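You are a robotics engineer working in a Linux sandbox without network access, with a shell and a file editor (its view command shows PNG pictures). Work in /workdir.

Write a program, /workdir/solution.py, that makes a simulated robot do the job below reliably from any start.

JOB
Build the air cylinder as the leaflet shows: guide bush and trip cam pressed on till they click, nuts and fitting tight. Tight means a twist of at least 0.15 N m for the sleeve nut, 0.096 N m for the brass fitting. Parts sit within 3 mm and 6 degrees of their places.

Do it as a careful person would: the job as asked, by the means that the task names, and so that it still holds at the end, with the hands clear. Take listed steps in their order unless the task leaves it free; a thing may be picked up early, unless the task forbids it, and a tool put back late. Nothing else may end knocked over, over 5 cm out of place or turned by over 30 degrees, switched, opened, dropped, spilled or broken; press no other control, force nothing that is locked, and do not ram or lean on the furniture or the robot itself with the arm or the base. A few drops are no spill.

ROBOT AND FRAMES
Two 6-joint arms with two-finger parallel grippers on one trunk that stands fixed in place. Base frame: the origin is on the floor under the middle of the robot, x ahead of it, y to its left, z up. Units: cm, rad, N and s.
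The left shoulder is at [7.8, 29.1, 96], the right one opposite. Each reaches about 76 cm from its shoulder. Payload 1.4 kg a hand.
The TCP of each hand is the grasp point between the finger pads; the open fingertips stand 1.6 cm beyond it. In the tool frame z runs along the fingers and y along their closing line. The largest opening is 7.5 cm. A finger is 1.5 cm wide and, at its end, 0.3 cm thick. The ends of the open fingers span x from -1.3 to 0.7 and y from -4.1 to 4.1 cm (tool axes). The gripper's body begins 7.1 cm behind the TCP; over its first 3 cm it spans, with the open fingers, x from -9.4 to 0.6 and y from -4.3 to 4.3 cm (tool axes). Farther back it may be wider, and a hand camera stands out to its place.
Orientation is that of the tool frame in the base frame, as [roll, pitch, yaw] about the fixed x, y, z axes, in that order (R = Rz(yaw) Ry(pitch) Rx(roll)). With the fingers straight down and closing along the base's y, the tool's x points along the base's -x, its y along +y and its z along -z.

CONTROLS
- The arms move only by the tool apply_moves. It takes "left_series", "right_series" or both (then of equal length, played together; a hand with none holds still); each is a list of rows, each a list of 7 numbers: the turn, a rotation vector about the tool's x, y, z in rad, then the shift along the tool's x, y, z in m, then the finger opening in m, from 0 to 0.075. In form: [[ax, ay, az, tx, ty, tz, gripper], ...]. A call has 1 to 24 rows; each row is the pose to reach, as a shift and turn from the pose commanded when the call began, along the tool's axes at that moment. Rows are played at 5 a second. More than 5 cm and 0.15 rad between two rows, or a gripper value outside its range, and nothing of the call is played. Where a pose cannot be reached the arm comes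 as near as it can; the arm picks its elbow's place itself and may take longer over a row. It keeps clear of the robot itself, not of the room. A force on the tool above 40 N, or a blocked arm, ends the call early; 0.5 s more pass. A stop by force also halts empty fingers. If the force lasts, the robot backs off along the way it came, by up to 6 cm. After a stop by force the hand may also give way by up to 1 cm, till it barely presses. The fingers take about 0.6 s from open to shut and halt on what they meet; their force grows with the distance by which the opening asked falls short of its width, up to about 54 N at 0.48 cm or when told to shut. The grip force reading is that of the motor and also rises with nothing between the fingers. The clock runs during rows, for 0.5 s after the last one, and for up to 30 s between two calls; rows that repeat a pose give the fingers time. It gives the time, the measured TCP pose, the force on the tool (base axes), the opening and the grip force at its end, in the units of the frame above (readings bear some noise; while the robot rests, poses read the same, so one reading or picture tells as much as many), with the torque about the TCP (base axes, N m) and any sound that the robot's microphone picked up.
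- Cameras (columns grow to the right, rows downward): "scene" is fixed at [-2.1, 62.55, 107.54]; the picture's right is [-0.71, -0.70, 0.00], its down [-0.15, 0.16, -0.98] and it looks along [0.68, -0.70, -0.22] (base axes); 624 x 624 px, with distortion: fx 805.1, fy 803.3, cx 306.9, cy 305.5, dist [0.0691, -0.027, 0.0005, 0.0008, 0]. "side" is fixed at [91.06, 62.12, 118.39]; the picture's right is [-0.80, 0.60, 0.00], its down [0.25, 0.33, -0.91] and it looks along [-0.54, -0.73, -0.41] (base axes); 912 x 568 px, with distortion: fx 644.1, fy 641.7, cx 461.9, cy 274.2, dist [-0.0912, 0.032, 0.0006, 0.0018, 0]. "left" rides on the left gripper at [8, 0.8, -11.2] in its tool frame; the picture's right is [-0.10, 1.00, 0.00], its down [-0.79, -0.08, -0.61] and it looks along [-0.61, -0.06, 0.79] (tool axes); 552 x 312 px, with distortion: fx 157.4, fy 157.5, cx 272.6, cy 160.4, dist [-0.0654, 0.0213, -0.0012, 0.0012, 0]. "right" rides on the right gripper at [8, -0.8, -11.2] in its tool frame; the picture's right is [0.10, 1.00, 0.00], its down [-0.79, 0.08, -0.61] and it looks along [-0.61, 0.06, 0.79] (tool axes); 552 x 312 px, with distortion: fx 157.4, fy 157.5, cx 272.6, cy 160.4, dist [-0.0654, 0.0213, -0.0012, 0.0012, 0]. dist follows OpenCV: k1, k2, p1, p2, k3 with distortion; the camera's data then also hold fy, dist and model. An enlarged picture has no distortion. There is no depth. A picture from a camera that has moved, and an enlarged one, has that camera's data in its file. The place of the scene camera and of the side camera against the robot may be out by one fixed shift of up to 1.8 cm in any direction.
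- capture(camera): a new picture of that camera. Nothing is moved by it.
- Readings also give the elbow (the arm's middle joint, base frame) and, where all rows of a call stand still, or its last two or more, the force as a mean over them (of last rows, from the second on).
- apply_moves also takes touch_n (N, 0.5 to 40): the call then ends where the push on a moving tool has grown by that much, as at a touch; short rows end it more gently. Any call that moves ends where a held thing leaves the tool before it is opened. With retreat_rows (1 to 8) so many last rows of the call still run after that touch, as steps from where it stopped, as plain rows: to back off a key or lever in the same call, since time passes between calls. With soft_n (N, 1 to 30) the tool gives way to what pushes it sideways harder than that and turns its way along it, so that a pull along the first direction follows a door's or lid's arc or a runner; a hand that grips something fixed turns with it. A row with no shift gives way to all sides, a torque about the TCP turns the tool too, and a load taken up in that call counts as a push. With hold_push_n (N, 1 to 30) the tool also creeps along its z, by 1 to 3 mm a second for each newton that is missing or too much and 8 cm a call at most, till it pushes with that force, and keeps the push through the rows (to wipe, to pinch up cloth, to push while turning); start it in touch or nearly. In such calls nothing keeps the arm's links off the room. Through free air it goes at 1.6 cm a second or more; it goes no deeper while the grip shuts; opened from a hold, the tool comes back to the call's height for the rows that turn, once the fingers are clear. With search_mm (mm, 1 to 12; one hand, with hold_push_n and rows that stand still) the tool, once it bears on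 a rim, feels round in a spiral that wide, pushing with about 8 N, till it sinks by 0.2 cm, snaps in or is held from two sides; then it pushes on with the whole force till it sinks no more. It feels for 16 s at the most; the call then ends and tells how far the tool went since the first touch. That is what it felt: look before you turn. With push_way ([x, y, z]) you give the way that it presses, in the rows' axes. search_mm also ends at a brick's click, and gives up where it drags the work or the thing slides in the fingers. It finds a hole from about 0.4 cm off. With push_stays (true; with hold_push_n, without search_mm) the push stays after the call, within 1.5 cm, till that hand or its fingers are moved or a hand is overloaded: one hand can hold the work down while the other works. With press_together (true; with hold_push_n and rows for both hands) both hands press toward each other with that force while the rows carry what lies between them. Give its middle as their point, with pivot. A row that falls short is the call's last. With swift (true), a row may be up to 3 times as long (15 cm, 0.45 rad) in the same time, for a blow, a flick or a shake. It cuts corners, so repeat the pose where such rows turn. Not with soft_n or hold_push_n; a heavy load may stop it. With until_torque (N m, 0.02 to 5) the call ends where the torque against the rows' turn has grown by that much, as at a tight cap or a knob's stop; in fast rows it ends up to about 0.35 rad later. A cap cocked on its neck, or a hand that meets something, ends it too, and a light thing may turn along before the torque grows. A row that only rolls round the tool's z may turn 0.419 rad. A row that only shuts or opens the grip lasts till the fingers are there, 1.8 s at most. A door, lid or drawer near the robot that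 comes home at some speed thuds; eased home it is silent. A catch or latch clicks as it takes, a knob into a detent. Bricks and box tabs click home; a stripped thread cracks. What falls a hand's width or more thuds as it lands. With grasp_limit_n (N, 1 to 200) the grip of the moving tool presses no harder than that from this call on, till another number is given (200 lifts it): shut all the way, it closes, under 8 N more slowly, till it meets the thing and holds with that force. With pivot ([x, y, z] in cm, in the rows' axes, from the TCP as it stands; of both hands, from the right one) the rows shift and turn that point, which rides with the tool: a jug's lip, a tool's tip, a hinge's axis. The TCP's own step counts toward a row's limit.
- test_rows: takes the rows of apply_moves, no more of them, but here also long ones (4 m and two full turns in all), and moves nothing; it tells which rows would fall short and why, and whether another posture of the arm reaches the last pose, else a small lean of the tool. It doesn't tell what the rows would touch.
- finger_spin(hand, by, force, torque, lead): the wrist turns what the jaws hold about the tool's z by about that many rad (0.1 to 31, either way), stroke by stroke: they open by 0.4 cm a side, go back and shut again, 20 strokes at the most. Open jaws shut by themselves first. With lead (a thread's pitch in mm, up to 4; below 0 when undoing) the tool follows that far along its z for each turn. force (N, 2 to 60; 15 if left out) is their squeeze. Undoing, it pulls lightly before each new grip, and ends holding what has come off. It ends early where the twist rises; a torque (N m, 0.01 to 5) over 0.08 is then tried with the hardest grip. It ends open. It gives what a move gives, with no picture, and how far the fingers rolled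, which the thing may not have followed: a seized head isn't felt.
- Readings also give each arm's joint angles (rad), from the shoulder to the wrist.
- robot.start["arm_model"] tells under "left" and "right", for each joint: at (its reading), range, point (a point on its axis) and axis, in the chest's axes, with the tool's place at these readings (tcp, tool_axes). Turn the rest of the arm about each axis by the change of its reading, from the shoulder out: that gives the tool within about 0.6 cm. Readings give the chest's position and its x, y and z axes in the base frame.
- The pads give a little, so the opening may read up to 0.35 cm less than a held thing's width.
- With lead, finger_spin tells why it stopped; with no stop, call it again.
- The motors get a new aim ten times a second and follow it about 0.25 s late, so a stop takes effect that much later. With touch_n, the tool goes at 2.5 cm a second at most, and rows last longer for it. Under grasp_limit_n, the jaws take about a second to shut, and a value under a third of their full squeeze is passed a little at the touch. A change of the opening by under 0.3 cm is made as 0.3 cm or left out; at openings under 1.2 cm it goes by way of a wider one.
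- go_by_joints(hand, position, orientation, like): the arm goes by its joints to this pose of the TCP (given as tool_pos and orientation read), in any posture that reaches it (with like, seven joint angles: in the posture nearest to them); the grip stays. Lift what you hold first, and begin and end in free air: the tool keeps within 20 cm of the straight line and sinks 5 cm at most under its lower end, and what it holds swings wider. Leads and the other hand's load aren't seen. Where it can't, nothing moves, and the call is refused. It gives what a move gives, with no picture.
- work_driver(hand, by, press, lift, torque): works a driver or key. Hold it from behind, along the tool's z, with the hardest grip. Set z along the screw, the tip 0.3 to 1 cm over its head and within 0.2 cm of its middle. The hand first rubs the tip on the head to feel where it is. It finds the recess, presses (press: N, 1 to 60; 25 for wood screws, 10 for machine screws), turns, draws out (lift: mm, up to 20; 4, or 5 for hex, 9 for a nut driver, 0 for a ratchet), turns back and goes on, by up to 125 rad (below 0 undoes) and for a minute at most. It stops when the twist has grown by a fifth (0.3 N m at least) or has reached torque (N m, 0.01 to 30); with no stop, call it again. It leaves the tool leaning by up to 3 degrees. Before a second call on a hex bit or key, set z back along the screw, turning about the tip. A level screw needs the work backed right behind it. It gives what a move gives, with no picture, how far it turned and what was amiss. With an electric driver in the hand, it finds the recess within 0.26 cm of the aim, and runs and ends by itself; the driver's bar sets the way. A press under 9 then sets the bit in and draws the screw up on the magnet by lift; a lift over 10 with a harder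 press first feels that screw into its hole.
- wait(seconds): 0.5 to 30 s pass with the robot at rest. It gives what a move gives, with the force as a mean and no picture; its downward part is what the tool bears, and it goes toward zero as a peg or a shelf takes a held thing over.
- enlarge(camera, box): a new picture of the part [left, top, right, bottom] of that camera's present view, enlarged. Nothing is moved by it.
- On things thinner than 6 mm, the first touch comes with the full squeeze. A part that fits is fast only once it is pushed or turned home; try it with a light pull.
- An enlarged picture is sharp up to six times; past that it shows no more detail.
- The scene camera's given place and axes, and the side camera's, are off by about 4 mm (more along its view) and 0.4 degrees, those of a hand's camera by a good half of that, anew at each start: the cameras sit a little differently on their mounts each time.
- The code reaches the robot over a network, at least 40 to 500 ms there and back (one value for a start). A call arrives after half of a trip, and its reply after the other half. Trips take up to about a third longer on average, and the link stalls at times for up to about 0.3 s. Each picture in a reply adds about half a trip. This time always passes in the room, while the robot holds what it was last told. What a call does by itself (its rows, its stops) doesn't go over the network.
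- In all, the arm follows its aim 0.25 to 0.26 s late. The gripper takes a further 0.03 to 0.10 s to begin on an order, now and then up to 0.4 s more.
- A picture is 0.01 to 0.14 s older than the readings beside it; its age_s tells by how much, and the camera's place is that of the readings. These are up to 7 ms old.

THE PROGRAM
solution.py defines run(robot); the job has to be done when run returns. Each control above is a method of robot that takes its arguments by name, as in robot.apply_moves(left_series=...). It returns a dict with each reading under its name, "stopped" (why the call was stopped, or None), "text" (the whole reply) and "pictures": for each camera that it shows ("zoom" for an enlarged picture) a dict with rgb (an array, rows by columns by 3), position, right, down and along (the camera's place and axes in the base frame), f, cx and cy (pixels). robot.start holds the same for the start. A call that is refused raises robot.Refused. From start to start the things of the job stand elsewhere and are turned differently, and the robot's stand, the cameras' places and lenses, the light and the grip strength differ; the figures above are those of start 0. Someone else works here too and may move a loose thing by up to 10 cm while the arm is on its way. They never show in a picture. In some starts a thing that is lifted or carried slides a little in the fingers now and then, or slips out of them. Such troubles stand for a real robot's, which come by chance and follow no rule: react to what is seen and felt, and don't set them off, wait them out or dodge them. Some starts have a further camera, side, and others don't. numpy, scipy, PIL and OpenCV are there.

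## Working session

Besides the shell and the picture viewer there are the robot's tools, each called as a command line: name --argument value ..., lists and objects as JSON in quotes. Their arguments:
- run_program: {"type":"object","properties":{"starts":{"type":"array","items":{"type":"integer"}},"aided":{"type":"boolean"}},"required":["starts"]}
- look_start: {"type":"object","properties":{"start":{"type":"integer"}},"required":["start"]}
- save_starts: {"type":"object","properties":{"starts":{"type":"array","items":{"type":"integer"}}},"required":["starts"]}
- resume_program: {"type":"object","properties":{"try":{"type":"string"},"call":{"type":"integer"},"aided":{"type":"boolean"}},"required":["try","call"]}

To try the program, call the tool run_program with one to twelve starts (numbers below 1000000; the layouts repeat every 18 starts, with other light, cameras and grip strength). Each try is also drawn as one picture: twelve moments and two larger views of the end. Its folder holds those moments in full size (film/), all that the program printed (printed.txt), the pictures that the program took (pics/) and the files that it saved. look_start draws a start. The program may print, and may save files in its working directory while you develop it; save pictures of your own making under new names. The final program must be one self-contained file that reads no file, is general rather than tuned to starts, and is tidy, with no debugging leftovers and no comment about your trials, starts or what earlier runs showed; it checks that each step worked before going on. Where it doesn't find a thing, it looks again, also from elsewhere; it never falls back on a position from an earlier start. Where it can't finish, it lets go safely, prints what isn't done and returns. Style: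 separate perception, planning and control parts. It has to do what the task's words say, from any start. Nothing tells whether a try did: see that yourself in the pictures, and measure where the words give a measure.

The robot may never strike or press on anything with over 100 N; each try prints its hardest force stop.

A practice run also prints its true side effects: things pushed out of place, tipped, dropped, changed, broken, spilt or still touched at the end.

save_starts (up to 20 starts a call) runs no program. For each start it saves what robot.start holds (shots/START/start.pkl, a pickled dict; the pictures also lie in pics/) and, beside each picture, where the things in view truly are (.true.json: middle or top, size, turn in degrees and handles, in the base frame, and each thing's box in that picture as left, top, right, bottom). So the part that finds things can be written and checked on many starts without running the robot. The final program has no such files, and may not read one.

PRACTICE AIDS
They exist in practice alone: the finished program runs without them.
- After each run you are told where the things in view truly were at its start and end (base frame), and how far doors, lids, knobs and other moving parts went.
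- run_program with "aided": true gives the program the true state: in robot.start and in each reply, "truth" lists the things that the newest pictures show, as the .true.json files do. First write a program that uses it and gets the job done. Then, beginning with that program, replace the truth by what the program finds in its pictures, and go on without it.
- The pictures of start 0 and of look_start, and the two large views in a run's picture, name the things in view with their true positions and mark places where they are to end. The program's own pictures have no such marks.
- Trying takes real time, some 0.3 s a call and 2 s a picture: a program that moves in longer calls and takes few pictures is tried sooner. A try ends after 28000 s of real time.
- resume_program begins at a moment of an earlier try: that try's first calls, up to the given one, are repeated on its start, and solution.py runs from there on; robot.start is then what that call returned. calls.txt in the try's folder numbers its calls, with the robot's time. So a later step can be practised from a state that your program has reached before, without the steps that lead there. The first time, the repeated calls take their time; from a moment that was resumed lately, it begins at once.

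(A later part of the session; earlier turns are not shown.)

```bash
cd /workdir && wc -l src/*.py && cat src/70_arm.py
```

```text
    19 src/00_head.py
   239 src/10_geometry.py
    65 src/20_kit.py
    77 src/25_parts.py
    40 src/27_hand.py
    39 src/28_job.py
   262 src/30_vision.py
    85 src/35_fitting.py
   203 src/37_finding.py
    23 src/38_room.py
    81 src/39_scene.py
   156 src/50_kinematics.py
   139 src/55_paths.py
    38 src/58_viewpoints.py
   298 src/60_grasps.py
    63 src/62_turning.py
   192 src/70_arm.py
   131 src/75_eyes.py
   138 src/80_survey.py
   164 src/85_handling.py
   159 src/87_fastening.py
   126 src/90_job.py
  2737 total


# =============================================================================================
# Control: the arms
# =============================================================================================

class Setback(Exception):
    """A step did not go as planned."""


class Arm:
    """Moves one arm, and knows from its readings where it is.

    held is the Part in its fingers, held_pose that part's pose in the tool frame, and good_grip tells
    whether it may be put in like that. stop tells why the last move ended early, and shunned lists
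    the poses of the tool in which something has failed.
    """

    ROWS_PER_CALL, STIFFNESS = 22, np.array([255, 255, 185, 14, 14, 14])

    def __init__(self, rig, side, kit_origin):
        start = rig.robot.start
        self.rig, self.side = rig, side
        self.chain = Chain(start["arm_model"][side], np.array(start["chest position"], float))
        self.kinematics = Kinematics(self.chain, kit_origin)
        self.command, self.asked_opening, self.trim = self.read_pose, self.opening, np.zeros(6)
        self.mount = inverse(self.read_pose) @ camera_pose(start["pictures"][side])
        self.body = ArmBody(self.kinematics, np.copysign(0.8, self.chain.base[1]))
        self.held, self.held_pose, self.good_grip = None, np.eye(4), True
        self.stop, self.shunned = "", []

    def reading(self, name):
        return self.rig.readings[f"{self.side}_{name}"]

    @property
    def read_pose(self):
        return frame(self.reading("tool_pos"), Rotation.from_euler("xyz", self.reading("orientation")).as_matrix())

    @property
    def angles(self):
        return self.chain.angles(self.read_pose)

    @property
    def pose(self):
        return self.kinematics.pose(self.angles)

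    @property
    def opening(self):
        return self.reading("grip_width")

    @property
    def load(self):
        return placed(self.held_pose, self.held.kind.clouds) if self.held else []

    def bodies(self):
        return self.body.hand_bodies(self.pose, self.opening) + self.body.limb_bodies(self.angles)

    def play(self, commands, openings=None, **options):
        """Plays commanded poses of the base frame. Tells whether all were played."""
        openings = [self.asked_opening] * len(commands) if openings is None else openings
        for first in range(0, len(commands), self.ROWS_PER_CALL):
            batch, start = list(zip(commands, openings))[first:first + self.ROWS_PER_CALL], self.command
            steps = [(inverse(start) @ command, opening) for command, opening in batch]
            rows = [[*rotation_vector(step[:3, :3]), *step[:3, 3] / 100, min(opening, FULL_OPENING) / 100]
                    for step, opening in steps]
            reply = self.rig.call("apply_moves", **{f"{self.side}_series": np.array(rows).tolist()}, **options)
            self.command, self.asked_opening = batch[-1]
            self.stop = reply["stopped"] or next((key for key in reply if "out of reach" in key), "")
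            if "row's line" in self.stop:
                self.command = min(line_of_poses(start, self.command, 0.02, 0.1),
                                   key=lambda pose: norm(pose[:3, 3] - self.reading("tool_pos")))
            elif self.stop:
                self.command, self.trim = self.read_pose, np.zeros(6)
            self.check_load()
            if self.stop:
                return False
        return True

    def check_load(self):
        part = self.held
        if part and "left the tool" in self.stop:
            self.rig.call("wait", seconds=1.5)
        if part and self.opening < 0.2:
            self.held, part.losses = None, part.losses + 1
            raise Setback(f"the {part.kind.name} slipped out of the fingers")

    def command_for(self, pose):
        angles = self.kinematics.angles(pose)
        if self.chain.leeway(angles) < -0.05:
            raise Setback(f"the {self.side} arm cannot reach there")
        return self.chain.pose(angles + self.trim)

    def sweep(self, corners):
        """Goes through the corners of a way in joint space, easing in and out of each leg."""
        commands = []
        for a, b in zip(corners, corners[1:]):
            poses = [self.chain.pose(angles) for angles in np.linspace(a, b, 9)]
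            steps = np.array([difference(p, q) for p, q in zip(poses, poses[1:])])
            rows = 8 * max(np.linalg.norm(steps[:, :3], axis=1).max() / 4.0,
                           np.linalg.norm(steps[:, 3:], axis=1).max() / 0.135, np.abs(b - a).max() / 8 / 0.2)
            speeds = np.minimum(1, 0.45 * np.minimum(np.arange(1, rows + 3), np.arange(1, rows + 3)[::-1]))
            shares = np.cumsum(speeds) / speeds.sum() if rows > 0.4 else [1.0]
            commands += [self.chain.pose(a + (b - a) * share) for share in shares]
        return self.play(commands)

    def travel(self, goal_angles, obstacles):
        """Takes the arm through free air to a posture."""
        load, width = self.load, self.opening
        corners = PathFinder(lambda angles: obstacles.clearance(self.body.clouds(angles, width, load), 5.0, -1.0),
                             self.chain.low + 0.06, self.chain.high - 0.06, self.angles, goal_angles).path()
        if corners is None:
            raise Setback(f"no free way for the {self.side} arm")
        self.trim = np.zeros(6)
        if not self.sweep([self.chain.angles(self.command), *corners[1:]]):
            raise Setback(f"the {self.side} arm was stopped on its way")
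        lag = difference(self.read_pose, self.command)
        note("travel", self.side, len(corners), "q", self.angles, "lag", lag)
        if norm(lag[:3]) > 0.3 or norm(lag[3:]) > 0.015:
            self.command = self.read_pose

    def commands_through(self, goals, step, turn_step):
        """Commands that take the tool in straight lines through poses of the kit frame."""
        corners = [self.command, *map(self.command_for, goals)]
        return [pose for a, b in zip(corners, corners[1:]) for pose in line_of_poses(a, b, step, turn_step)]

    def glide(self, *goals, step=1.0, turn_step=0.1, **options):
        return self.play(self.commands_through(goals, step, turn_step), **options)

    def settle(self, goal, tolerance, point=(0, 0, 0)):
        """Trims the command till a point of the tool frame is within tolerance (along x, y and z) of
        where it is with the tool at the goal. Each try comes from above, so that the joints' friction
        acts as it will on the way down."""
        for gain in (0.8, 0.6, 0.6, 0.5, 0.5):
            miss = transform(goal, point) - transform(self.pose, point)
            note("settle", self.side, miss)
            if norm(miss / tolerance) < 1:
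                break
            self.trim += self.kinematics.angles(shifted(goal, gain * miss)) - self.kinematics.angles(goal)
            if not self.glide(*(shifted(goal, Z_AXIS * rise) for rise in (0.5, 0.5, 0.25, 0))):
                break

    def bear_down(self, point, forces):
        """Pushes straight down at a point that the hand touches, with one force after the other, until
        a click is heard. Each soft joint is sent as far beyond its angle as its load will bend it back."""
        rest, clicks = self.chain.angles(self.command), self.rig.clicks
        points, axes, _ = self.kinematics.links(self.angles)
        bends, borne = -np.cross(axes, point - points)[:, 2] / 100 / self.STIFFNESS, 0
        for force in forces:
            ramp = [*np.arange(borne, force, 2.0), force, force, force]
            played, borne = self.play([self.chain.pose(rest + bends * push) for push in ramp]), force
            note("bear", force, "F", self.reading("wrist_force"), "T", self.reading("torque"), "at", self.pose[:3, 3], self.rig.clicks, trace_truth(BUSH, frame(point), self), trace_truth(CAM, frame(point), self))
            if not played or self.rig.clicks > clicks:
                break
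        self.play(line_of_poses(self.command, self.chain.pose(rest), 0.7, 0.04))

    def open(self, opening):
        """Sets the opening of the fingers. Tells whether they got that far apart."""
        if abs(opening - self.asked_opening) > 0.05:
            self.play([self.command], [opening])
        return self.opening > opening - 0.45

    def shut(self, squeeze, width, way=(), opening=0.0, **options):
        """Grips, after going a way of commands at an opening. Tells whether the fingers met about a width."""
        self.play([*way, (way or [self.command])[-1]], [opening] * len(way) + [0], grasp_limit_n=squeeze, **options)
        if self.opening > width + 0.15:
            self.play([self.command] * 3, [0] * 3)
        note("grip", "width %.2f of %.2f" % (self.opening, width), "force", self.reading("gripper_force"))
        return -0.5 < self.opening - width < 0.7


class Rig:
    """The robot with its two arms, its latest readings and the number of clicks it has heard."""

    def __init__(self, robot, kit_origin):
        self.robot, self.readings, self.clicks = robot, dict(robot.start), 0
        self.arms = [Arm(self, side, kit_origin) for side in ("left", "right")]

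    def call(self, control, **arguments):
        try:
            reply = getattr(self.robot, control)(**arguments)
        except self.robot.Refused as refusal:
            raise Setback(f"{control} was refused: {refusal}") from refusal
        self.readings.update(reply)
        self.clicks += any(sound in str(reply.get("heard")) for sound in ("snap", "click"))
        trace_call(self, control, arguments, reply)
        return reply

    def other(self, arm):
        return self.arms[1 - self.arms.index(arm)]

    def holder(self):
        return next((arm for arm in self.arms if arm.held), None)
```

```bash
cd /workdir && cat src/50_kinematics.py src/75_eyes.py
```

```text
# =============================================================================================
# Planning: the arms' kinematics
# =============================================================================================

class Chain:
    """Nominal kinematics of one arm in the base frame.

    Its six angles are azimuth, shoulder, elbow, wrist pitch, wrist yaw and roll; the last two are
    zero when the tool lies in the arm's plane with its x toward the robot.
    """

    def __init__(self, model, chest):
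        foot, shoulder, _, elbow, wrist, on_yaw, on_roll = np.array(model["point"], float)
        at, axes = np.array(model["at"], float), np.array(model["axis"], float)
        radial = unit((shoulder - foot) * [1, 1, 0])
        self.base = chest + [foot[0], foot[1], shoulder[2]]
        self.offset = (shoulder - foot) @ radial
        self.upper, self.fore = norm(elbow - shoulder), norm(wrist - elbow)
        self.crank = at[1] + at[3] - np.arctan2((wrist - elbow) @ radial, (wrist - elbow)[2])
        hub = on_roll + axes[6] * ((on_yaw - on_roll) @ axes[6])
        self.neck = norm(hub - wrist)
        self.tcp = np.array(model["tool_axes"], float) @ (np.array(model["tcp"], float) - hub)
        limits = np.array(model["range"], float)[[0, 1, 3, 4, 5, 6]]
        limits[0] = sorted(limits[0] * np.sign(axes[0][2]))
        limits[4] -= limits[4].mean()
        limits[2, 0] = self.crank + 0.3
        self.low, self.high = limits.T

    def links(self, angles):
        """A point on each joint's axis, these axes, and the tool's pose."""
        radial, lateral = heading(angles[0]), heading(angles[0] + np.pi / 2)
        leans = np.cumsum(angles[1:4]) - [0, self.crank, 0]
        ways = np.outer(np.sin(leans), radial) + np.outer(np.cos(leans), Z_AXIS)
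        shoulder = self.base + self.offset * radial
        elbow, wrist, hub = shoulder + np.cumsum(ways * [[self.upper], [self.fore], [self.neck]], 0)
        inward = cross(lateral, ways[2])
        axes = np.array([inward, lateral, ways[2]]).T @ rotation(X_AXIS * angles[4]) @ rotation(Z_AXIS * angles[5])
        return (np.array([self.base, shoulder, elbow, wrist, hub, hub]),
                np.array([Z_AXIS, lateral, lateral, lateral, inward, axes[:, 2]]), frame(hub + axes @ self.tcp, axes))

    def pose(self, angles):
        return self.links(angles)[2]

    def angles(self, poses):
        """The angles for one or many tool poses, whatever the limits; beyond reach the elbow's is negative."""
        x, y, z = poses[..., :3, 0], poses[..., :3, 1], poses[..., :3, 2]
        hub = poses[..., :3, 3] - poses[..., :3, :3] @ self.tcp - self.base
        azimuth = np.arctan2(hub[..., 1], hub[..., 0])
        cos, sin = np.cos(azimuth), np.sin(azimuth)
        pitch = np.arctan2(z[..., 0] * cos + z[..., 1] * sin, z[..., 2]) % (2 * np.pi)
        yaw = np.arcsin(np.clip(z[..., 0] * sin - z[..., 1] * cos, -1, 1))
        inward = np.stack([np.cos(pitch) * cos, np.cos(pitch) * sin, -np.sin(pitch)], -1)
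        roll = np.arctan2(-(y * inward).sum(-1), (x * inward).sum(-1))
        out = np.hypot(hub[..., 0], hub[..., 1]) - self.offset - self.neck * np.sin(pitch)
        up = hub[..., 2] - self.neck * np.cos(pitch)
        cosine = (out * out + up * up - self.upper ** 2 - self.fore ** 2) / (2 * self.upper * self.fore)
        bend = np.arccos(np.clip(cosine, -1, 1))
        shoulder = np.arctan2(out, up) - np.arctan2(self.fore * np.sin(bend), self.upper + self.fore * np.cos(bend))
        elbow = bend + self.crank
        return np.stack([azimuth, shoulder, np.where(cosine < 1, elbow, -cosine), pitch - shoulder - elbow, yaw, roll], -1)

    def leeway(self, angles):
        """How far the angles are from their limits."""
        return np.minimum(angles - self.low, self.high - angles).min(-1)


class Kinematics:
    """Where an arm's tool truly is in the kit frame, learnt from what the hand's camera sees.

    The errors are: an offset and a sag under the hand's weight for each joint, a shift and turn of
    the arm's base, and a shift and turn of the tool. What the last sighting leaves unexplained is
    kept as a local correction that fades with the distance from that posture.
    """

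    SPREADS = np.r_[0.02, 0.02, 0.02, 0.07, 0.05, 0.04, 0, 2e-4, 2e-4, 1e-3, 1e-3, 1e-3,
                    2.5, 2.5, 1.5, 0.006, 0.012, 0.012, 0.1, 0.1, 0.1, 0.003, 0.003, 0.003]
    SLACK = np.diag(np.r_[[0.05] * 3, [0.002] * 3] ** 2)
    HAND_CENTRE, FADE = (-3.5, 0, -12), 0.6

    def __init__(self, chain, kit_origin):
        self.chain, self.kit_origin = chain, kit_origin
        self.errors, self.covariance = np.zeros(24), np.diag(self.SPREADS ** 2)
        self.sightings = []
        self.local_angles, self.local_error = np.zeros(6), np.zeros(6)
        self._apply_errors()

    def _apply_errors(self):
        base = self.chain.base
        self.base = moved(frame(base - self.kit_origin), self.errors[12:18]) @ frame(-base)
        self.tool = moved(np.eye(4), self.errors[18:])

    def _levers(self, angles):
        points, axes, pose = self.chain.links(angles)
        arms = transform(pose, self.HAND_CENTRE) - points
        return axes[:, 1] * arms[:, 0] - axes[:, 0] * arms[:, 1]

    def _bias(self, angles):
        return self.errors[:6] + self.errors[6:12] * self._levers(angles)

    def _local(self, angles):
        return self.local_error * np.exp(-np.sum((angles - self.local_angles) ** 2) / self.FADE ** 2)

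    def links(self, angles):
        """As Chain.links, for read angles, in the kit frame."""
        points, axes, pose = self.chain.links(angles + self._bias(angles))
        return transform(self.base, points), axes @ self.base[:3, :3].T, self.base @ pose @ self.tool

    def pose(self, angles):
        return moved(self.links(angles)[2], self._local(angles))

    def rough_angles(self, poses):
        return self.chain.angles(inverse(self.base) @ poses @ inverse(self.tool)) - self.errors[:6]

    def angles(self, pose):
        """The angles to be read when the tool is truly at a pose."""
        angles = self.rough_angles(pose)
        for _ in range(2):
            angles = self.rough_angles(moved(pose, -self._local(angles))) + self.errors[:6] - self._bias(angles)
        return angles

    def leeway(self, angles):
        return np.minimum(self.chain.leeway(angles), self.chain.leeway(angles + self.errors[:6]) + 0.02)

    def _jacobian(self, angles):
        points, axes, pose = self.links(angles)
        joints = np.c_[np.cross(axes, pose[:3, 3] - points), axes].T
        base = np.eye(6)
        base[:3, 3:] = -cross_matrix(pose[:3, 3] - points[0])
        return pose, np.c_[joints, joints * self._levers(angles), base, np.kron(np.eye(2), pose[:3, :3])]

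    def uncertainty(self, angles):
        jacobian = self._jacobian(angles)[1]
        return jacobian @ self.covariance @ jacobian.T + self.SLACK

    def learn(self, angles, pose, covariance):
        """Takes in that the tool was seen at a pose while the joints read these angles."""
        others = [seen for seen in self.sightings if np.abs(seen[0] - angles).max() > 0.08]
        self.sightings = others[-50:] + [(angles, pose, np.linalg.inv(covariance + self.SLACK))]
        for _ in range(3 if len(self.sightings) < 4 else 1):
            information, pull = np.eye(24), -self.errors / np.maximum(self.SPREADS, 1e-9)
            for seen_angles, seen_pose, weight in self.sightings:
                expected, jacobian = self._jacobian(seen_angles)
                jacobian, miss = jacobian * self.SPREADS, difference(seen_pose, expected)
                weight = weight / max(1.0, np.sqrt(miss @ weight @ miss / 50)) if len(self.sightings) > 5 else weight
                information += jacobian.T @ weight @ jacobian
                pull += jacobian.T @ weight @ miss
            self.errors = self.errors + self.SPREADS * np.linalg.solve(information, pull)
            self.covariance = np.linalg.inv(information) * np.outer(self.SPREADS, self.SPREADS)
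            self._apply_errors()
        self.local_angles, self.local_error = angles, difference(pose, self.links(angles)[2])


def tool_axes(azimuth, tilt):
    """Tool orientation with a level closing line, whose fingers lean by tilt from straight down toward azimuth."""
    return rotation(Z_AXIS * azimuth) @ rotation(Y_AXIS * (np.pi - tilt))


# =============================================================================================
# Control: taking pictures
# =============================================================================================

def box_around(view, points):
    """The smallest sharp enlargement of a view that holds the points."""
    pixels = view.project(points)
    low, high = pixels.min(0), pixels.max(0)
    half = view.size * np.clip(((high - low) / view.size).max(), 1 / 6, 1) / 2
    middle = np.clip((low + high) / 2, half, view.size - half)
    return np.r_[middle - half, middle + half]


def tiles(view, points, zoom, most):
    """A few enlargements that together hold most of the points that a view shows."""
    pixels = view.project(points[~hidden_by(view.blockers, points, view.eye)])
    pixels, half = pixels[view.shows(pixels)], view.size / zoom / 2
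    middles, boxes = np.clip(pixels, half, view.size - half), []
    while len(boxes) < most and len(pixels) > 0.04 * len(points):
        holds = (np.abs(pixels - middles[:, None]) < 0.94 * half).all(2)
        best = int(np.argmax(holds.sum(1)))
        boxes.append(np.r_[middles[best] - half, middles[best] + half])
        pixels = pixels[~holds[best]]
    return boxes


class Eyes:
    """Takes pictures and gives them as views posed in the kit frame."""

    GOOD_SHARE = 0.42

    def __init__(self, rig, scene):
        self.rig, self.scene, self.fixed = rig, scene, {}

    def capture(self, camera):
        return self.rig.call("capture", camera=camera)["pictures"][camera]

    def enlarged_picture(self, camera, box):
        return self.rig.call("enlarge", camera=camera, box=[int(round(edge)) for edge in box])["pictures"]["zoom"]

    def enlarge(self, view, box):
        return View(view.camera, self.enlarged_picture(view.camera, box), view.pose, view.blockers)

    def robot_bodies(self):
        return [body for arm in self.rig.arms for body in arm.bodies()]

    def calibrate_mount(self, arm):
        """Finds how the hand's camera sits against the fingers."""
        layout, pictures, openings = View(arm.side, self.rig.robot.start["pictures"][arm.side], arm.mount), [], []
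        for opening in (FULL_OPENING, 5.0, 2.0):
            arm.open(opening)
            half = arm.opening / 2 + 1.2
            box = box_around(layout, [(0, side * half, z) for side in (-1, 1) for z in (-2, 2.6)])
            pictures.append(self.enlarged_picture(arm.side, box))
            openings.append(arm.opening)
        arm.mount = fit_mount(pictures, openings, arm.mount).pose

    def find_pose(self, views, information, doubt, **bodies):
        """Fits the camera of views; where it may be far off, from several first guesses."""
        guess = views[0].pose
        if doubt > 1.6:
            fits = []
            for shift in ((0, 0, 0), (2, 0, 0), (-2, 0, 0), (0, 2, 0), (0, -2, 0)):
                views[0].pose = shifted(guess, shift)
                aimed = aim_at_mat(views[0], 0.12) if bodies.get("carried") else views[0].pose
                fits.append(fit_camera(views[:1], aimed, information, narrowing(2.0, 0.15), **bodies))
                if sum(fit.share > max(0.55, fits[-1].share - 0.02) for fit in fits) > 1:
                    break
            guess, doubt = max(fits, key=lambda fit: fit.share).pose, 0.4
        return fit_camera(views, guess, information, narrowing(doubt, 0.07), **bodies)

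    def from_hand(self, arm, choose_boxes):
        """Views of a hand's camera: the whole picture first, then the enlargements that
        choose_boxes(view) asks for. The arm's kinematics learn from them."""
        picture = self.capture(arm.side)
        angles, camera = arm.angles, arm.pose @ arm.mount
        own = finger_bodies(np.eye(4), arm.opening) + [(PALM, np.eye(4))]
        load = [(arm.held.kind.shape, arm.held_pose)] if arm.held else []
        others = self.rig.other(arm).bodies()
        wide = View(arm.side, picture, camera, others + [(shape, arm.pose @ place) for shape, place in own])
        views = [wide] + [self.enlarge(wide, box) for box in choose_boxes(wide)]

        lever = np.eye(6)
        lever[:3, 3:] = -cross_matrix(camera[:3, 3] - arm.pose[:3, 3])
        covariance = lever @ arm.kinematics.uncertainty(angles) @ lever.T
        doubt = 2.5 * Fit(camera, covariance, 0, 0).spread_at(camera[:3, 3] * [1, 1, 0] + 10 * camera[:3, 2] * [1, 1, 0])
        wide.blockers = others
        fit = self.find_pose(views, np.linalg.inv(covariance), doubt, **self.scene.landmarks_and_occluders(),
                             carried=[(shape, inverse(arm.mount) @ place) for shape, place in own + load])
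        note("hand", arm.side, "doubt %.2f share %.2f found %d" % (doubt, fit.share, fit.found), difference(fit.pose, camera))
        if fit.share > self.GOOD_SHARE and fit.found > 40:
            back = np.linalg.inv(lever)
            arm.kinematics.learn(angles, fit.pose @ inverse(arm.mount), back @ fit.covariance @ back.T)
        tool = arm.kinematics.pose(angles)
        for view in views:
            view.pose, view.blockers = tool @ arm.mount, others + [(shape, tool @ place) for shape, place in own]
        return views

    def overview(self, camera, kit_origin, area):
        """A fixed camera's views of an area; none while its pose cannot be found from them."""
        picture, known = self.capture(camera), self.fixed.get(camera)
        given = shifted(camera_pose(picture), -kit_origin)
        wide = View(camera, picture, known.pose if known else given, self.robot_bodies())
        views = [wide] + [self.enlarge(wide, box) for box in tiles(wide, area, 2.2, 3)]
        if not known:
            fit = self.find_pose(views, stiffness(2.5, 0.01), 3.0)
            note("fixed", camera, "share %.2f found %d" % (fit.share, fit.found), difference(fit.pose, given))
            if fit.share < self.GOOD_SHARE or fit.found < 150:
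                return []
            for view in views:
                view.pose = fit.pose
            self.fixed[camera] = wide
        return views

    def from_fixed(self, points):
        """Enlarged views of points from those fixed cameras that see some of them."""
        views, blockers = [], self.robot_bodies()
        for wide in self.fixed.values():
            wide.blockers = blockers
            if (wide.shows(wide.project(points)) & ~hidden_by(blockers, points, wide.eye)).mean() > 0.15:
                views.append(self.enlarge(wide, box_around(wide, points)))
        return views

    def on(self, arm, points):
        """Views of points, from an arm's hand and from the fixed cameras."""
        def choose_boxes(wide):
            return [box_around(wide, points)] if wide.shows(wide.project(points)).any() else []

        return self.from_hand(arm, choose_boxes) + self.from_fixed(points)
```

```bash
cd /workdir && cat src/80_survey.py src/85_handling.py
```

```text
# =============================================================================================
# Control: looking over the table, and at single parts
# =============================================================================================

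class Surveyor:
    """Takes the arms about the table, and keeps the scene up to date from their cameras."""

    AREA = grid(np.arange(-24, 22, 2), np.arange(-34, 35, 2))
    COLUMN = grid((-4, 0, 4), (-8, -4, 0, 4), range(2, 20, 3))
    OUTLOOKS = [((-12, 16, 0), (0.35, -0.1, -1)), ((0, 16, 0), (0.1, -0.6, -1)), ((6, 14, 0), (0.7, 0.1, -1))]

    def __init__(self, rig, eyes, scene, kit_origin):
        self.rig, self.eyes, self.scene, self.kit_origin = rig, eyes, scene, kit_origin
        pictures = rig.robot.start["pictures"]
        self.cameras = [camera for camera in pictures if camera not in ("left", "right")]
        places = [np.array(pictures[camera]["position"]) - kit_origin for camera in self.cameras]
        watched = np.vstack([self.AREA[::3], grid(range(-6, 7, 2), range(-6, 7, 2), [15])])
        self.parking = {arm: parking_angles(arm.body, places, watched) for arm in rig.arms}
        table_things = Shape().add_box((-25, 30), (-50, 60), (-1, 15)).add_box((18, 40), (-25, 25), (-1, 28))
        trunk = Shape().add_box((-8, 17.5), (-45, 45), (78, 88)).add_box((-5, 5), (-5, 5), (80, 160))
        self.unexplored = [(table_things, np.eye(4)), (trunk, frame(-kit_origin))]
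        self.uncalibrated, self.random = list(rig.arms), np.random.default_rng(0)

    def obstacles(self, arm):
        return Obstacles([*self.unexplored, (MAT, np.eye(4)), (TABLE, np.eye(4)), *self.scene.bodies(),
                          *self.rig.other(arm).bodies()])

    def go(self, arm, angles, opening=FULL_OPENING):
        """Takes an arm to a posture, with the other one parked; if it is empty, with an opening."""
        self.park(self.rig.other(arm))
        obstacles = self.obstacles(arm)
        if not arm.held and abs(opening - arm.opening) > 0.15:
            if any(obstacles.clearance(arm.body.finger_clouds(arm.pose, width)) < 0.3
                   for width in np.linspace(arm.opening, opening, 6)):
                self.park(arm)
            arm.open(opening)
        arm.travel(angles, obstacles)

    def park(self, arm):
        if np.abs(arm.angles - self.parking[arm]).max() > 0.15:
            arm.travel(self.parking[arm], self.obstacles(arm))

    def look_from(self, arm, target, distance, direction, occluders=()):
        """Takes a hand's camera to where it sees a point along about a direction. Tells whether it could."""
        self.park(self.rig.other(arm))
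        angles = viewpoint(arm.body, arm.mount, target, distance, direction, self.obstacles(arm), occluders)
        if angles is not None:
            self.go(arm, angles)
        return angles is not None

    def hand_views(self, arm, again):
        """Views of an arm's half of the table; when they are taken again, from other places and of the cylinder too."""
        mirror, views = np.array([1, np.sign(arm.chain.base[1]), 1]), []
        for target, direction in self.OUTLOOKS:
            shift, turn = self.random.uniform(-1, 1, (2, 3)) * [[4, 4, 0], [0.25, 0.25, 0]] * again
            if self.look_from(arm, target * mirror + shift, 38, direction * mirror + turn):
                if arm in self.uncalibrated:
                    self.eyes.calibrate_mount(arm)
                    self.uncalibrated.remove(arm)
                    arm.open(FULL_OPENING)
                views += self.eyes.from_hand(arm, lambda wide: tiles(wide, self.AREA, 3, 4))
        if again and self.look_from(arm, Z_AXIS * 9, 28, (0.5, -0.6, -0.8) * mirror):
            views += self.eyes.from_hand(arm, lambda wide: [box_around(wide, self.COLUMN)])
        self.park(arm)
        return views

    def survey(self):
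        """Looks over the whole table with all cameras."""
        views = [view for arm in self.rig.arms for view in self.hand_views(arm, again=not self.unexplored)]
        for camera in self.cameras:
            views += self.eyes.overview(camera, self.kit_origin, self.AREA)
        if self.unexplored:
            self.scene.room += find_room(views, self.kit_origin)
            self.unexplored = []
        else:
            views += self.eyes.from_fixed(self.COLUMN)
        trace_survey(self, views)
        self.scene.update(views)


class Inspector:
    """Finds from close by how a part lies, or how it sits in the fingers."""

    def __init__(self, eyes, scene, surveyor):
        self.eyes, self.scene, self.surveyor = eyes, scene, surveyor

    @staticmethod
    def least_merit(part):
        """How clear a part's edges have to be; less so for one that has been hard to find."""
        return max(0.35, 0.58 - 0.06 * part.misses)

    @staticmethod
    def around(kind, poses, slack):
        return np.vstack([transform(pose, kind.corners + slack * unit(kind.corners)) for pose in poses])

    def look(self, arm, part, poses, shift=0.15, turn=0.06):
        """Looks for a part that should be near one of some poses, and notes where it is. Tells whether it was seen."""
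        part.pose = poses[0]
        views = self.eyes.on(arm, self.around(part.kind, poses, 0.6 + 1.5 * shift))
        pose, merit = likeliest(part.kind, poses, views, self.scene.bodies(part), shift, turn)
        note("lying", part.kind.name, "merit %.2f" % merit, difference(pose, poses[0]), trace_truth(part.kind, pose))
        part.inspected = merit > self.least_merit(part)
        part.pose = pose if part.inspected else poses[0]
        return part.inspected

    def look_again(self, arm, part, poses):
        """Looks for a part from elsewhere and in a wider round. If it isn't there, it has to be searched for."""
        centre = poses[0][:3, 3]
        way = centre - (arm.pose @ arm.mount)[:3, 3]
        direction = heading(np.arctan2(way[1], way[0]) - np.copysign(0.8, arm.chain.base[1])) * 0.7 - Z_AXIS
        self.surveyor.look_from(arm, centre, 20, direction, self.scene.bodies(part))
        if not self.look(arm, part, poses, 0.45, 0.2):
            part.doubted, part.misses = True, part.misses + 1
            raise Setback(f"the {part.kind.name} is not where it should be")

    def see_held(self, arm, place=None, shift=0.3, turn=0.1):
        """Finds how the held part sits in the fingers, and how the guide to a place stands. Tells whether it was seen."""
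        part, guide = arm.held, place and self.scene.guide_to(place)
        points = self.around(part.kind, [arm.pose @ arm.held_pose], 0.8)
        if guide:
            points = np.vstack([points, circle_points(guide.kind.width / 2 + 0.6, 8) + Z_AXIS * (place.mouth - 1)])
        views, tool = self.eyes.on(arm, points), arm.pose
        for spreads in (((shift, 0.1, shift), (0.03, turn, 0.03)), ((0.6, 0.2, 0.6), 0.3)):
            fit, merit = refit(part.kind, tool @ arm.held_pose, views, self.scene.bodies(), *spreads, tool[:3, :3])
            note("held", part.kind.name, "merit %.2f n %d" % (merit, fit.expected), difference(inverse(tool) @ fit.pose, arm.held_pose), trace_truth(part.kind, fit.pose))
            if merit > self.least_merit(part):
                arm.held_pose = inverse(tool) @ fit.pose
                break
        else:
            return False
        if guide:
            fit, merit = refit(guide.kind, guide.pose, views, [*self.scene.bodies(guide), (part.kind.shape, fit.pose)],
                               0.1, 0.015)
            note("guide", guide.kind.name, "merit %.2f n %d" % (merit, fit.expected), difference(fit.pose, guide.pose), trace_truth(guide.kind, fit.pose))
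            guide.pose = fit.pose if merit > self.least_merit(guide) else guide.pose
        return True


# =============================================================================================
# Control: taking parts up and setting them down
# =============================================================================================

def carried_along(kind, old, new, free_tilt=0.0):
    """The least rigid motion that takes a part from one pose to one like another; a tilt up to free_tilt is left."""
    turn = rotation_vector(swing(old[:3, 2], new[:3, 2]))
    matrix = rotation(turn * max(0.0, 1 - free_tilt / (norm(turn) + 1e-9)))
    if not kind.round:
        x, y, _ = new[:3, :3].T @ matrix @ old[:3, 0]
        matrix = rotation(new[:3, 2] * (np.pi / 4 - (np.arctan2(y, x) + np.pi / 4) % (np.pi / 2))) @ matrix
    return shifted(turned(np.eye(4), matrix, old[:3, 3]), new[:3, 3] - old[:3, 3])


class Handler:
    """Takes parts up, and sets them down under the cameras' guidance."""

    TOUCH, DOWN, CENTRED = 15, 0.22, 0.11

    def __init__(self, scene, surveyor, inspector):
        self.scene, self.surveyor, self.inspector = scene, surveyor, inspector

    def go_over(self, hold):
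        self.surveyor.go(hold.arm, hold.arm.kinematics.angles(hold.top), hold.opening)

    @contextlib.contextmanager
    def visit(self, hold):
        """Brings the hand over a hold, and up from it again whatever happens there."""
        arm = hold.arm
        try:
            self.go_over(hold)
            yield arm
        except Setback:
            arm.shunned.append(hold.tool)
            raise
        finally:
            way_up = hold.top[:3, 3] - arm.pose[:3, 3]
            if way_up[2] > 0.3 and norm(way_up[:2]) < 3:
                if not arm.held and not arm.open(hold.opening):
                    self.free_fingers(hold)
                arm.glide(shifted(arm.pose, Z_AXIS * way_up[2]), step=0.9)

    @staticmethod
    def free_fingers(hold):
        """Takes fingers that have opened against something back to where they have room, or else eases them off it."""
        arm = hold.arm
        arm.glide(shifted(hold.tool, Z_AXIS * max(0.0, arm.pose[2, 3] - hold.tool[2, 3])), step=0.3)
        if not arm.open(hold.opening):
            arm.open(max(arm.opening - 0.3, hold.width + 0.1))

    def see_under(self, hold, part, poses):
        """Finds how a part lies under the hand that is over a hold."""
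        if not self.inspector.look(hold.arm, part, poses):
            self.inspector.look_again(hold.arm, part, poses)
            self.go_over(hold)
            self.inspector.look(hold.arm, part, [part.pose])

    def reach(self, hold, tool, tolerance):
        """Takes the open hand from over a hold down to about that hold."""
        arm = hold.arm
        if hold.rise > 3:
            arm.glide(shifted(tool, Z_AXIS * hold.rise))
        arm.glide(shifted(tool, -Z_AXIS * 0.07), step=0.5, touch_n=self.TOUCH)
        if arm.pose[2, 3] - tool[2, 3] > 0.4:
            raise Setback("the fingers met something on their way down")
        arm.settle(tool, tolerance)

    def take(self, part, hold):
        """Takes a part up, unless it proves to lie otherwise than the hold was planned for. Tells whether it did."""
        kind, planned = part.kind, part.pose
        with self.visit(hold) as arm:
            self.see_under(hold, part, [planned] + [planned @ FLIP] * (kind in (NUT, BUSH, CAM, FITTING)))
            change = carried_along(kind, planned, part.pose)
            if norm(transform(change, hold.tool[:3, 3]) - hold.tool[:3, 3]) > 0.3 or change[:3, :3].trace() < 2.99:
                return False
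            change = change @ frame(planned[:3, 3] - hold.station.pose[:3, 3])
            self.reach(hold, change @ hold.tool, (0.12, 0.12, 0.09 if kind.height < 2 else 0.15))
            held_pose = inverse(arm.pose) @ change @ hold.station.pose
            held_pose[1, 3] = (inverse(hold.tool) @ hold.station.pose)[1, 3]
            if not arm.shut(kind.squeeze, hold.width):
                part.doubted = True
                raise Setback(f"the fingers did not close on the {kind.name}")
            arm.held, arm.held_pose, arm.good_grip, part.pose = part, held_pose, True, None
        return True

    def aim(self, hold):
        """The pose of the tool that brings the held part to a station, as the part now sits in the fingers."""
        arm, station = hold.arm, hold.station
        tool = carried_along(station.kind, hold.tool @ arm.held_pose, station.pose, 0.04 / station.kind.height) @ hold.tool
        if not is_free(arm, tool, hold.width, station.room, -0.1, 0.02):
            raise Setback(f"the {station.kind.name} has moved in the fingers")
        return tool

    def deliver(self, hold):
        """Takes the held part to a station, lets it go there and sees where it has come to rest."""
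        part, place = hold.arm.held, hold.station.place
        with self.visit(hold) as arm:
            if not any(self.inspector.see_held(arm, place) for _ in range(2)) and place:
                arm.good_grip, part.misses = False, part.misses + 1
                raise Setback(f"the {part.kind.name} cannot be made out in the fingers")
            if place:
                self.insert(hold)
                part.insertions += 1
            else:
                self.lower(hold)
            part.pose, arm.held = arm.pose @ arm.held_pose, None
            arm.open(hold.opening)
        if place:
            heights = [0, part.pose[2, 3] - place.rest[2, 3], place.depth]
            poses = [shifted(place.rest, Z_AXIS * height) for index, height in enumerate(heights)
                     if all(abs(height - other) > 0.4 for other in heights[:index])]
        else:
            poses = [part.pose]
        if self.inspector.look(arm, part, poses, 0.25, 0.1):
            return
        if place and part.kind is SPRING and heights[1] < place.caught:
            part.inspected = True  # It is round the rod, and has sunk out of sight into the barrel.
        else:
            self.inspector.look_again(arm, part, poses)

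    def lower(self, hold):
        """Stands the held part on the mat."""
        arm, tool = hold.arm, self.aim(hold)
        arm.glide(shifted(tool, Z_AXIS * 0.3), step=0.5, touch_n=self.TOUCH)
        if not arm.stop:
            arm.settle(shifted(tool, Z_AXIS * 0.3), (0.3, 0.3, 0.15))
            arm.glide(tool)

    def insert(self, hold):
        """Lowers the held part into its place, till it can be let go."""
        arm, place, goal = hold.arm, hold.station.place, hold.station.pose
        drop, foot = goal[2, 3] - place.rest[2, 3], -Z_AXIS * place.kind.height / 2
        entry = max(place.depth - drop, 0) + 0.3
        if hold.rise - entry > 3:
            arm.glide(shifted(self.aim(hold), Z_AXIS * (entry + 0.8)), step=0.8)
            self.inspector.see_held(arm, place, 0.1, 0.03)
        for attempt in range(4):
            tool, offset = self.aim(hold), self.scene.guide_offset(place)
            over = shifted(tool, offset + Z_AXIS * entry)
            low = shifted(tool, offset * min(1, drop / place.depth) - Z_AXIS * 0.2 * (place.travel > 0))
            arm.glide(shifted(over, Z_AXIS * 0.5), shifted(over, Z_AXIS * 0.25), over, step=0.7)
            arm.settle(over, (0.06, 0.06, 0.25), transform(arm.held_pose, foot))
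            arm.glide(low, step=0.5, touch_n=self.TOUCH)
            stirred = arm.pose[2, 3] - tool[2, 3] > self.DOWN
            if stirred:
                self.stir(arm, low, 0.15 + 0.08 * attempt)
            elif drop > place.caught:
                arm.settle(low, (0.06, 0.06, 0.25), transform(arm.held_pose, foot))
            self.inspector.see_held(arm, None, 0.15, 0.05)
            miss = transform(arm.pose @ arm.held_pose, foot) - transform(goal, foot) - offset
            down, caught, centred = miss[2] < self.DOWN, drop + miss[2] < place.caught, norm(miss[:2]) < self.CENTRED
            note("insert", attempt, "miss", miss, "stirred", stirred, "caught", caught, "F", arm.reading("wrist_force"))
            if (caught and (down or stirred)) or (centred and (down or attempt > 1)):
                return
        arm.good_grip = False
        raise Setback(f"the {place.kind.name} does not go in")

    def stir(self, arm, low, radius):
        """Moves a part that is held up on its way down round in a spiral, bearing on it lightly, and then on down."""
        bearing = shifted(low, Z_AXIS * max(0.0, arm.pose[2, 3] - 0.3 - low[2, 3]))
        arm.glide(*(shifted(bearing, heading(step * np.pi / 4) * radius * min(1, step / 8)) for step in range(17)), bearing)
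        arm.glide(low, step=0.3, touch_n=self.TOUCH)
```

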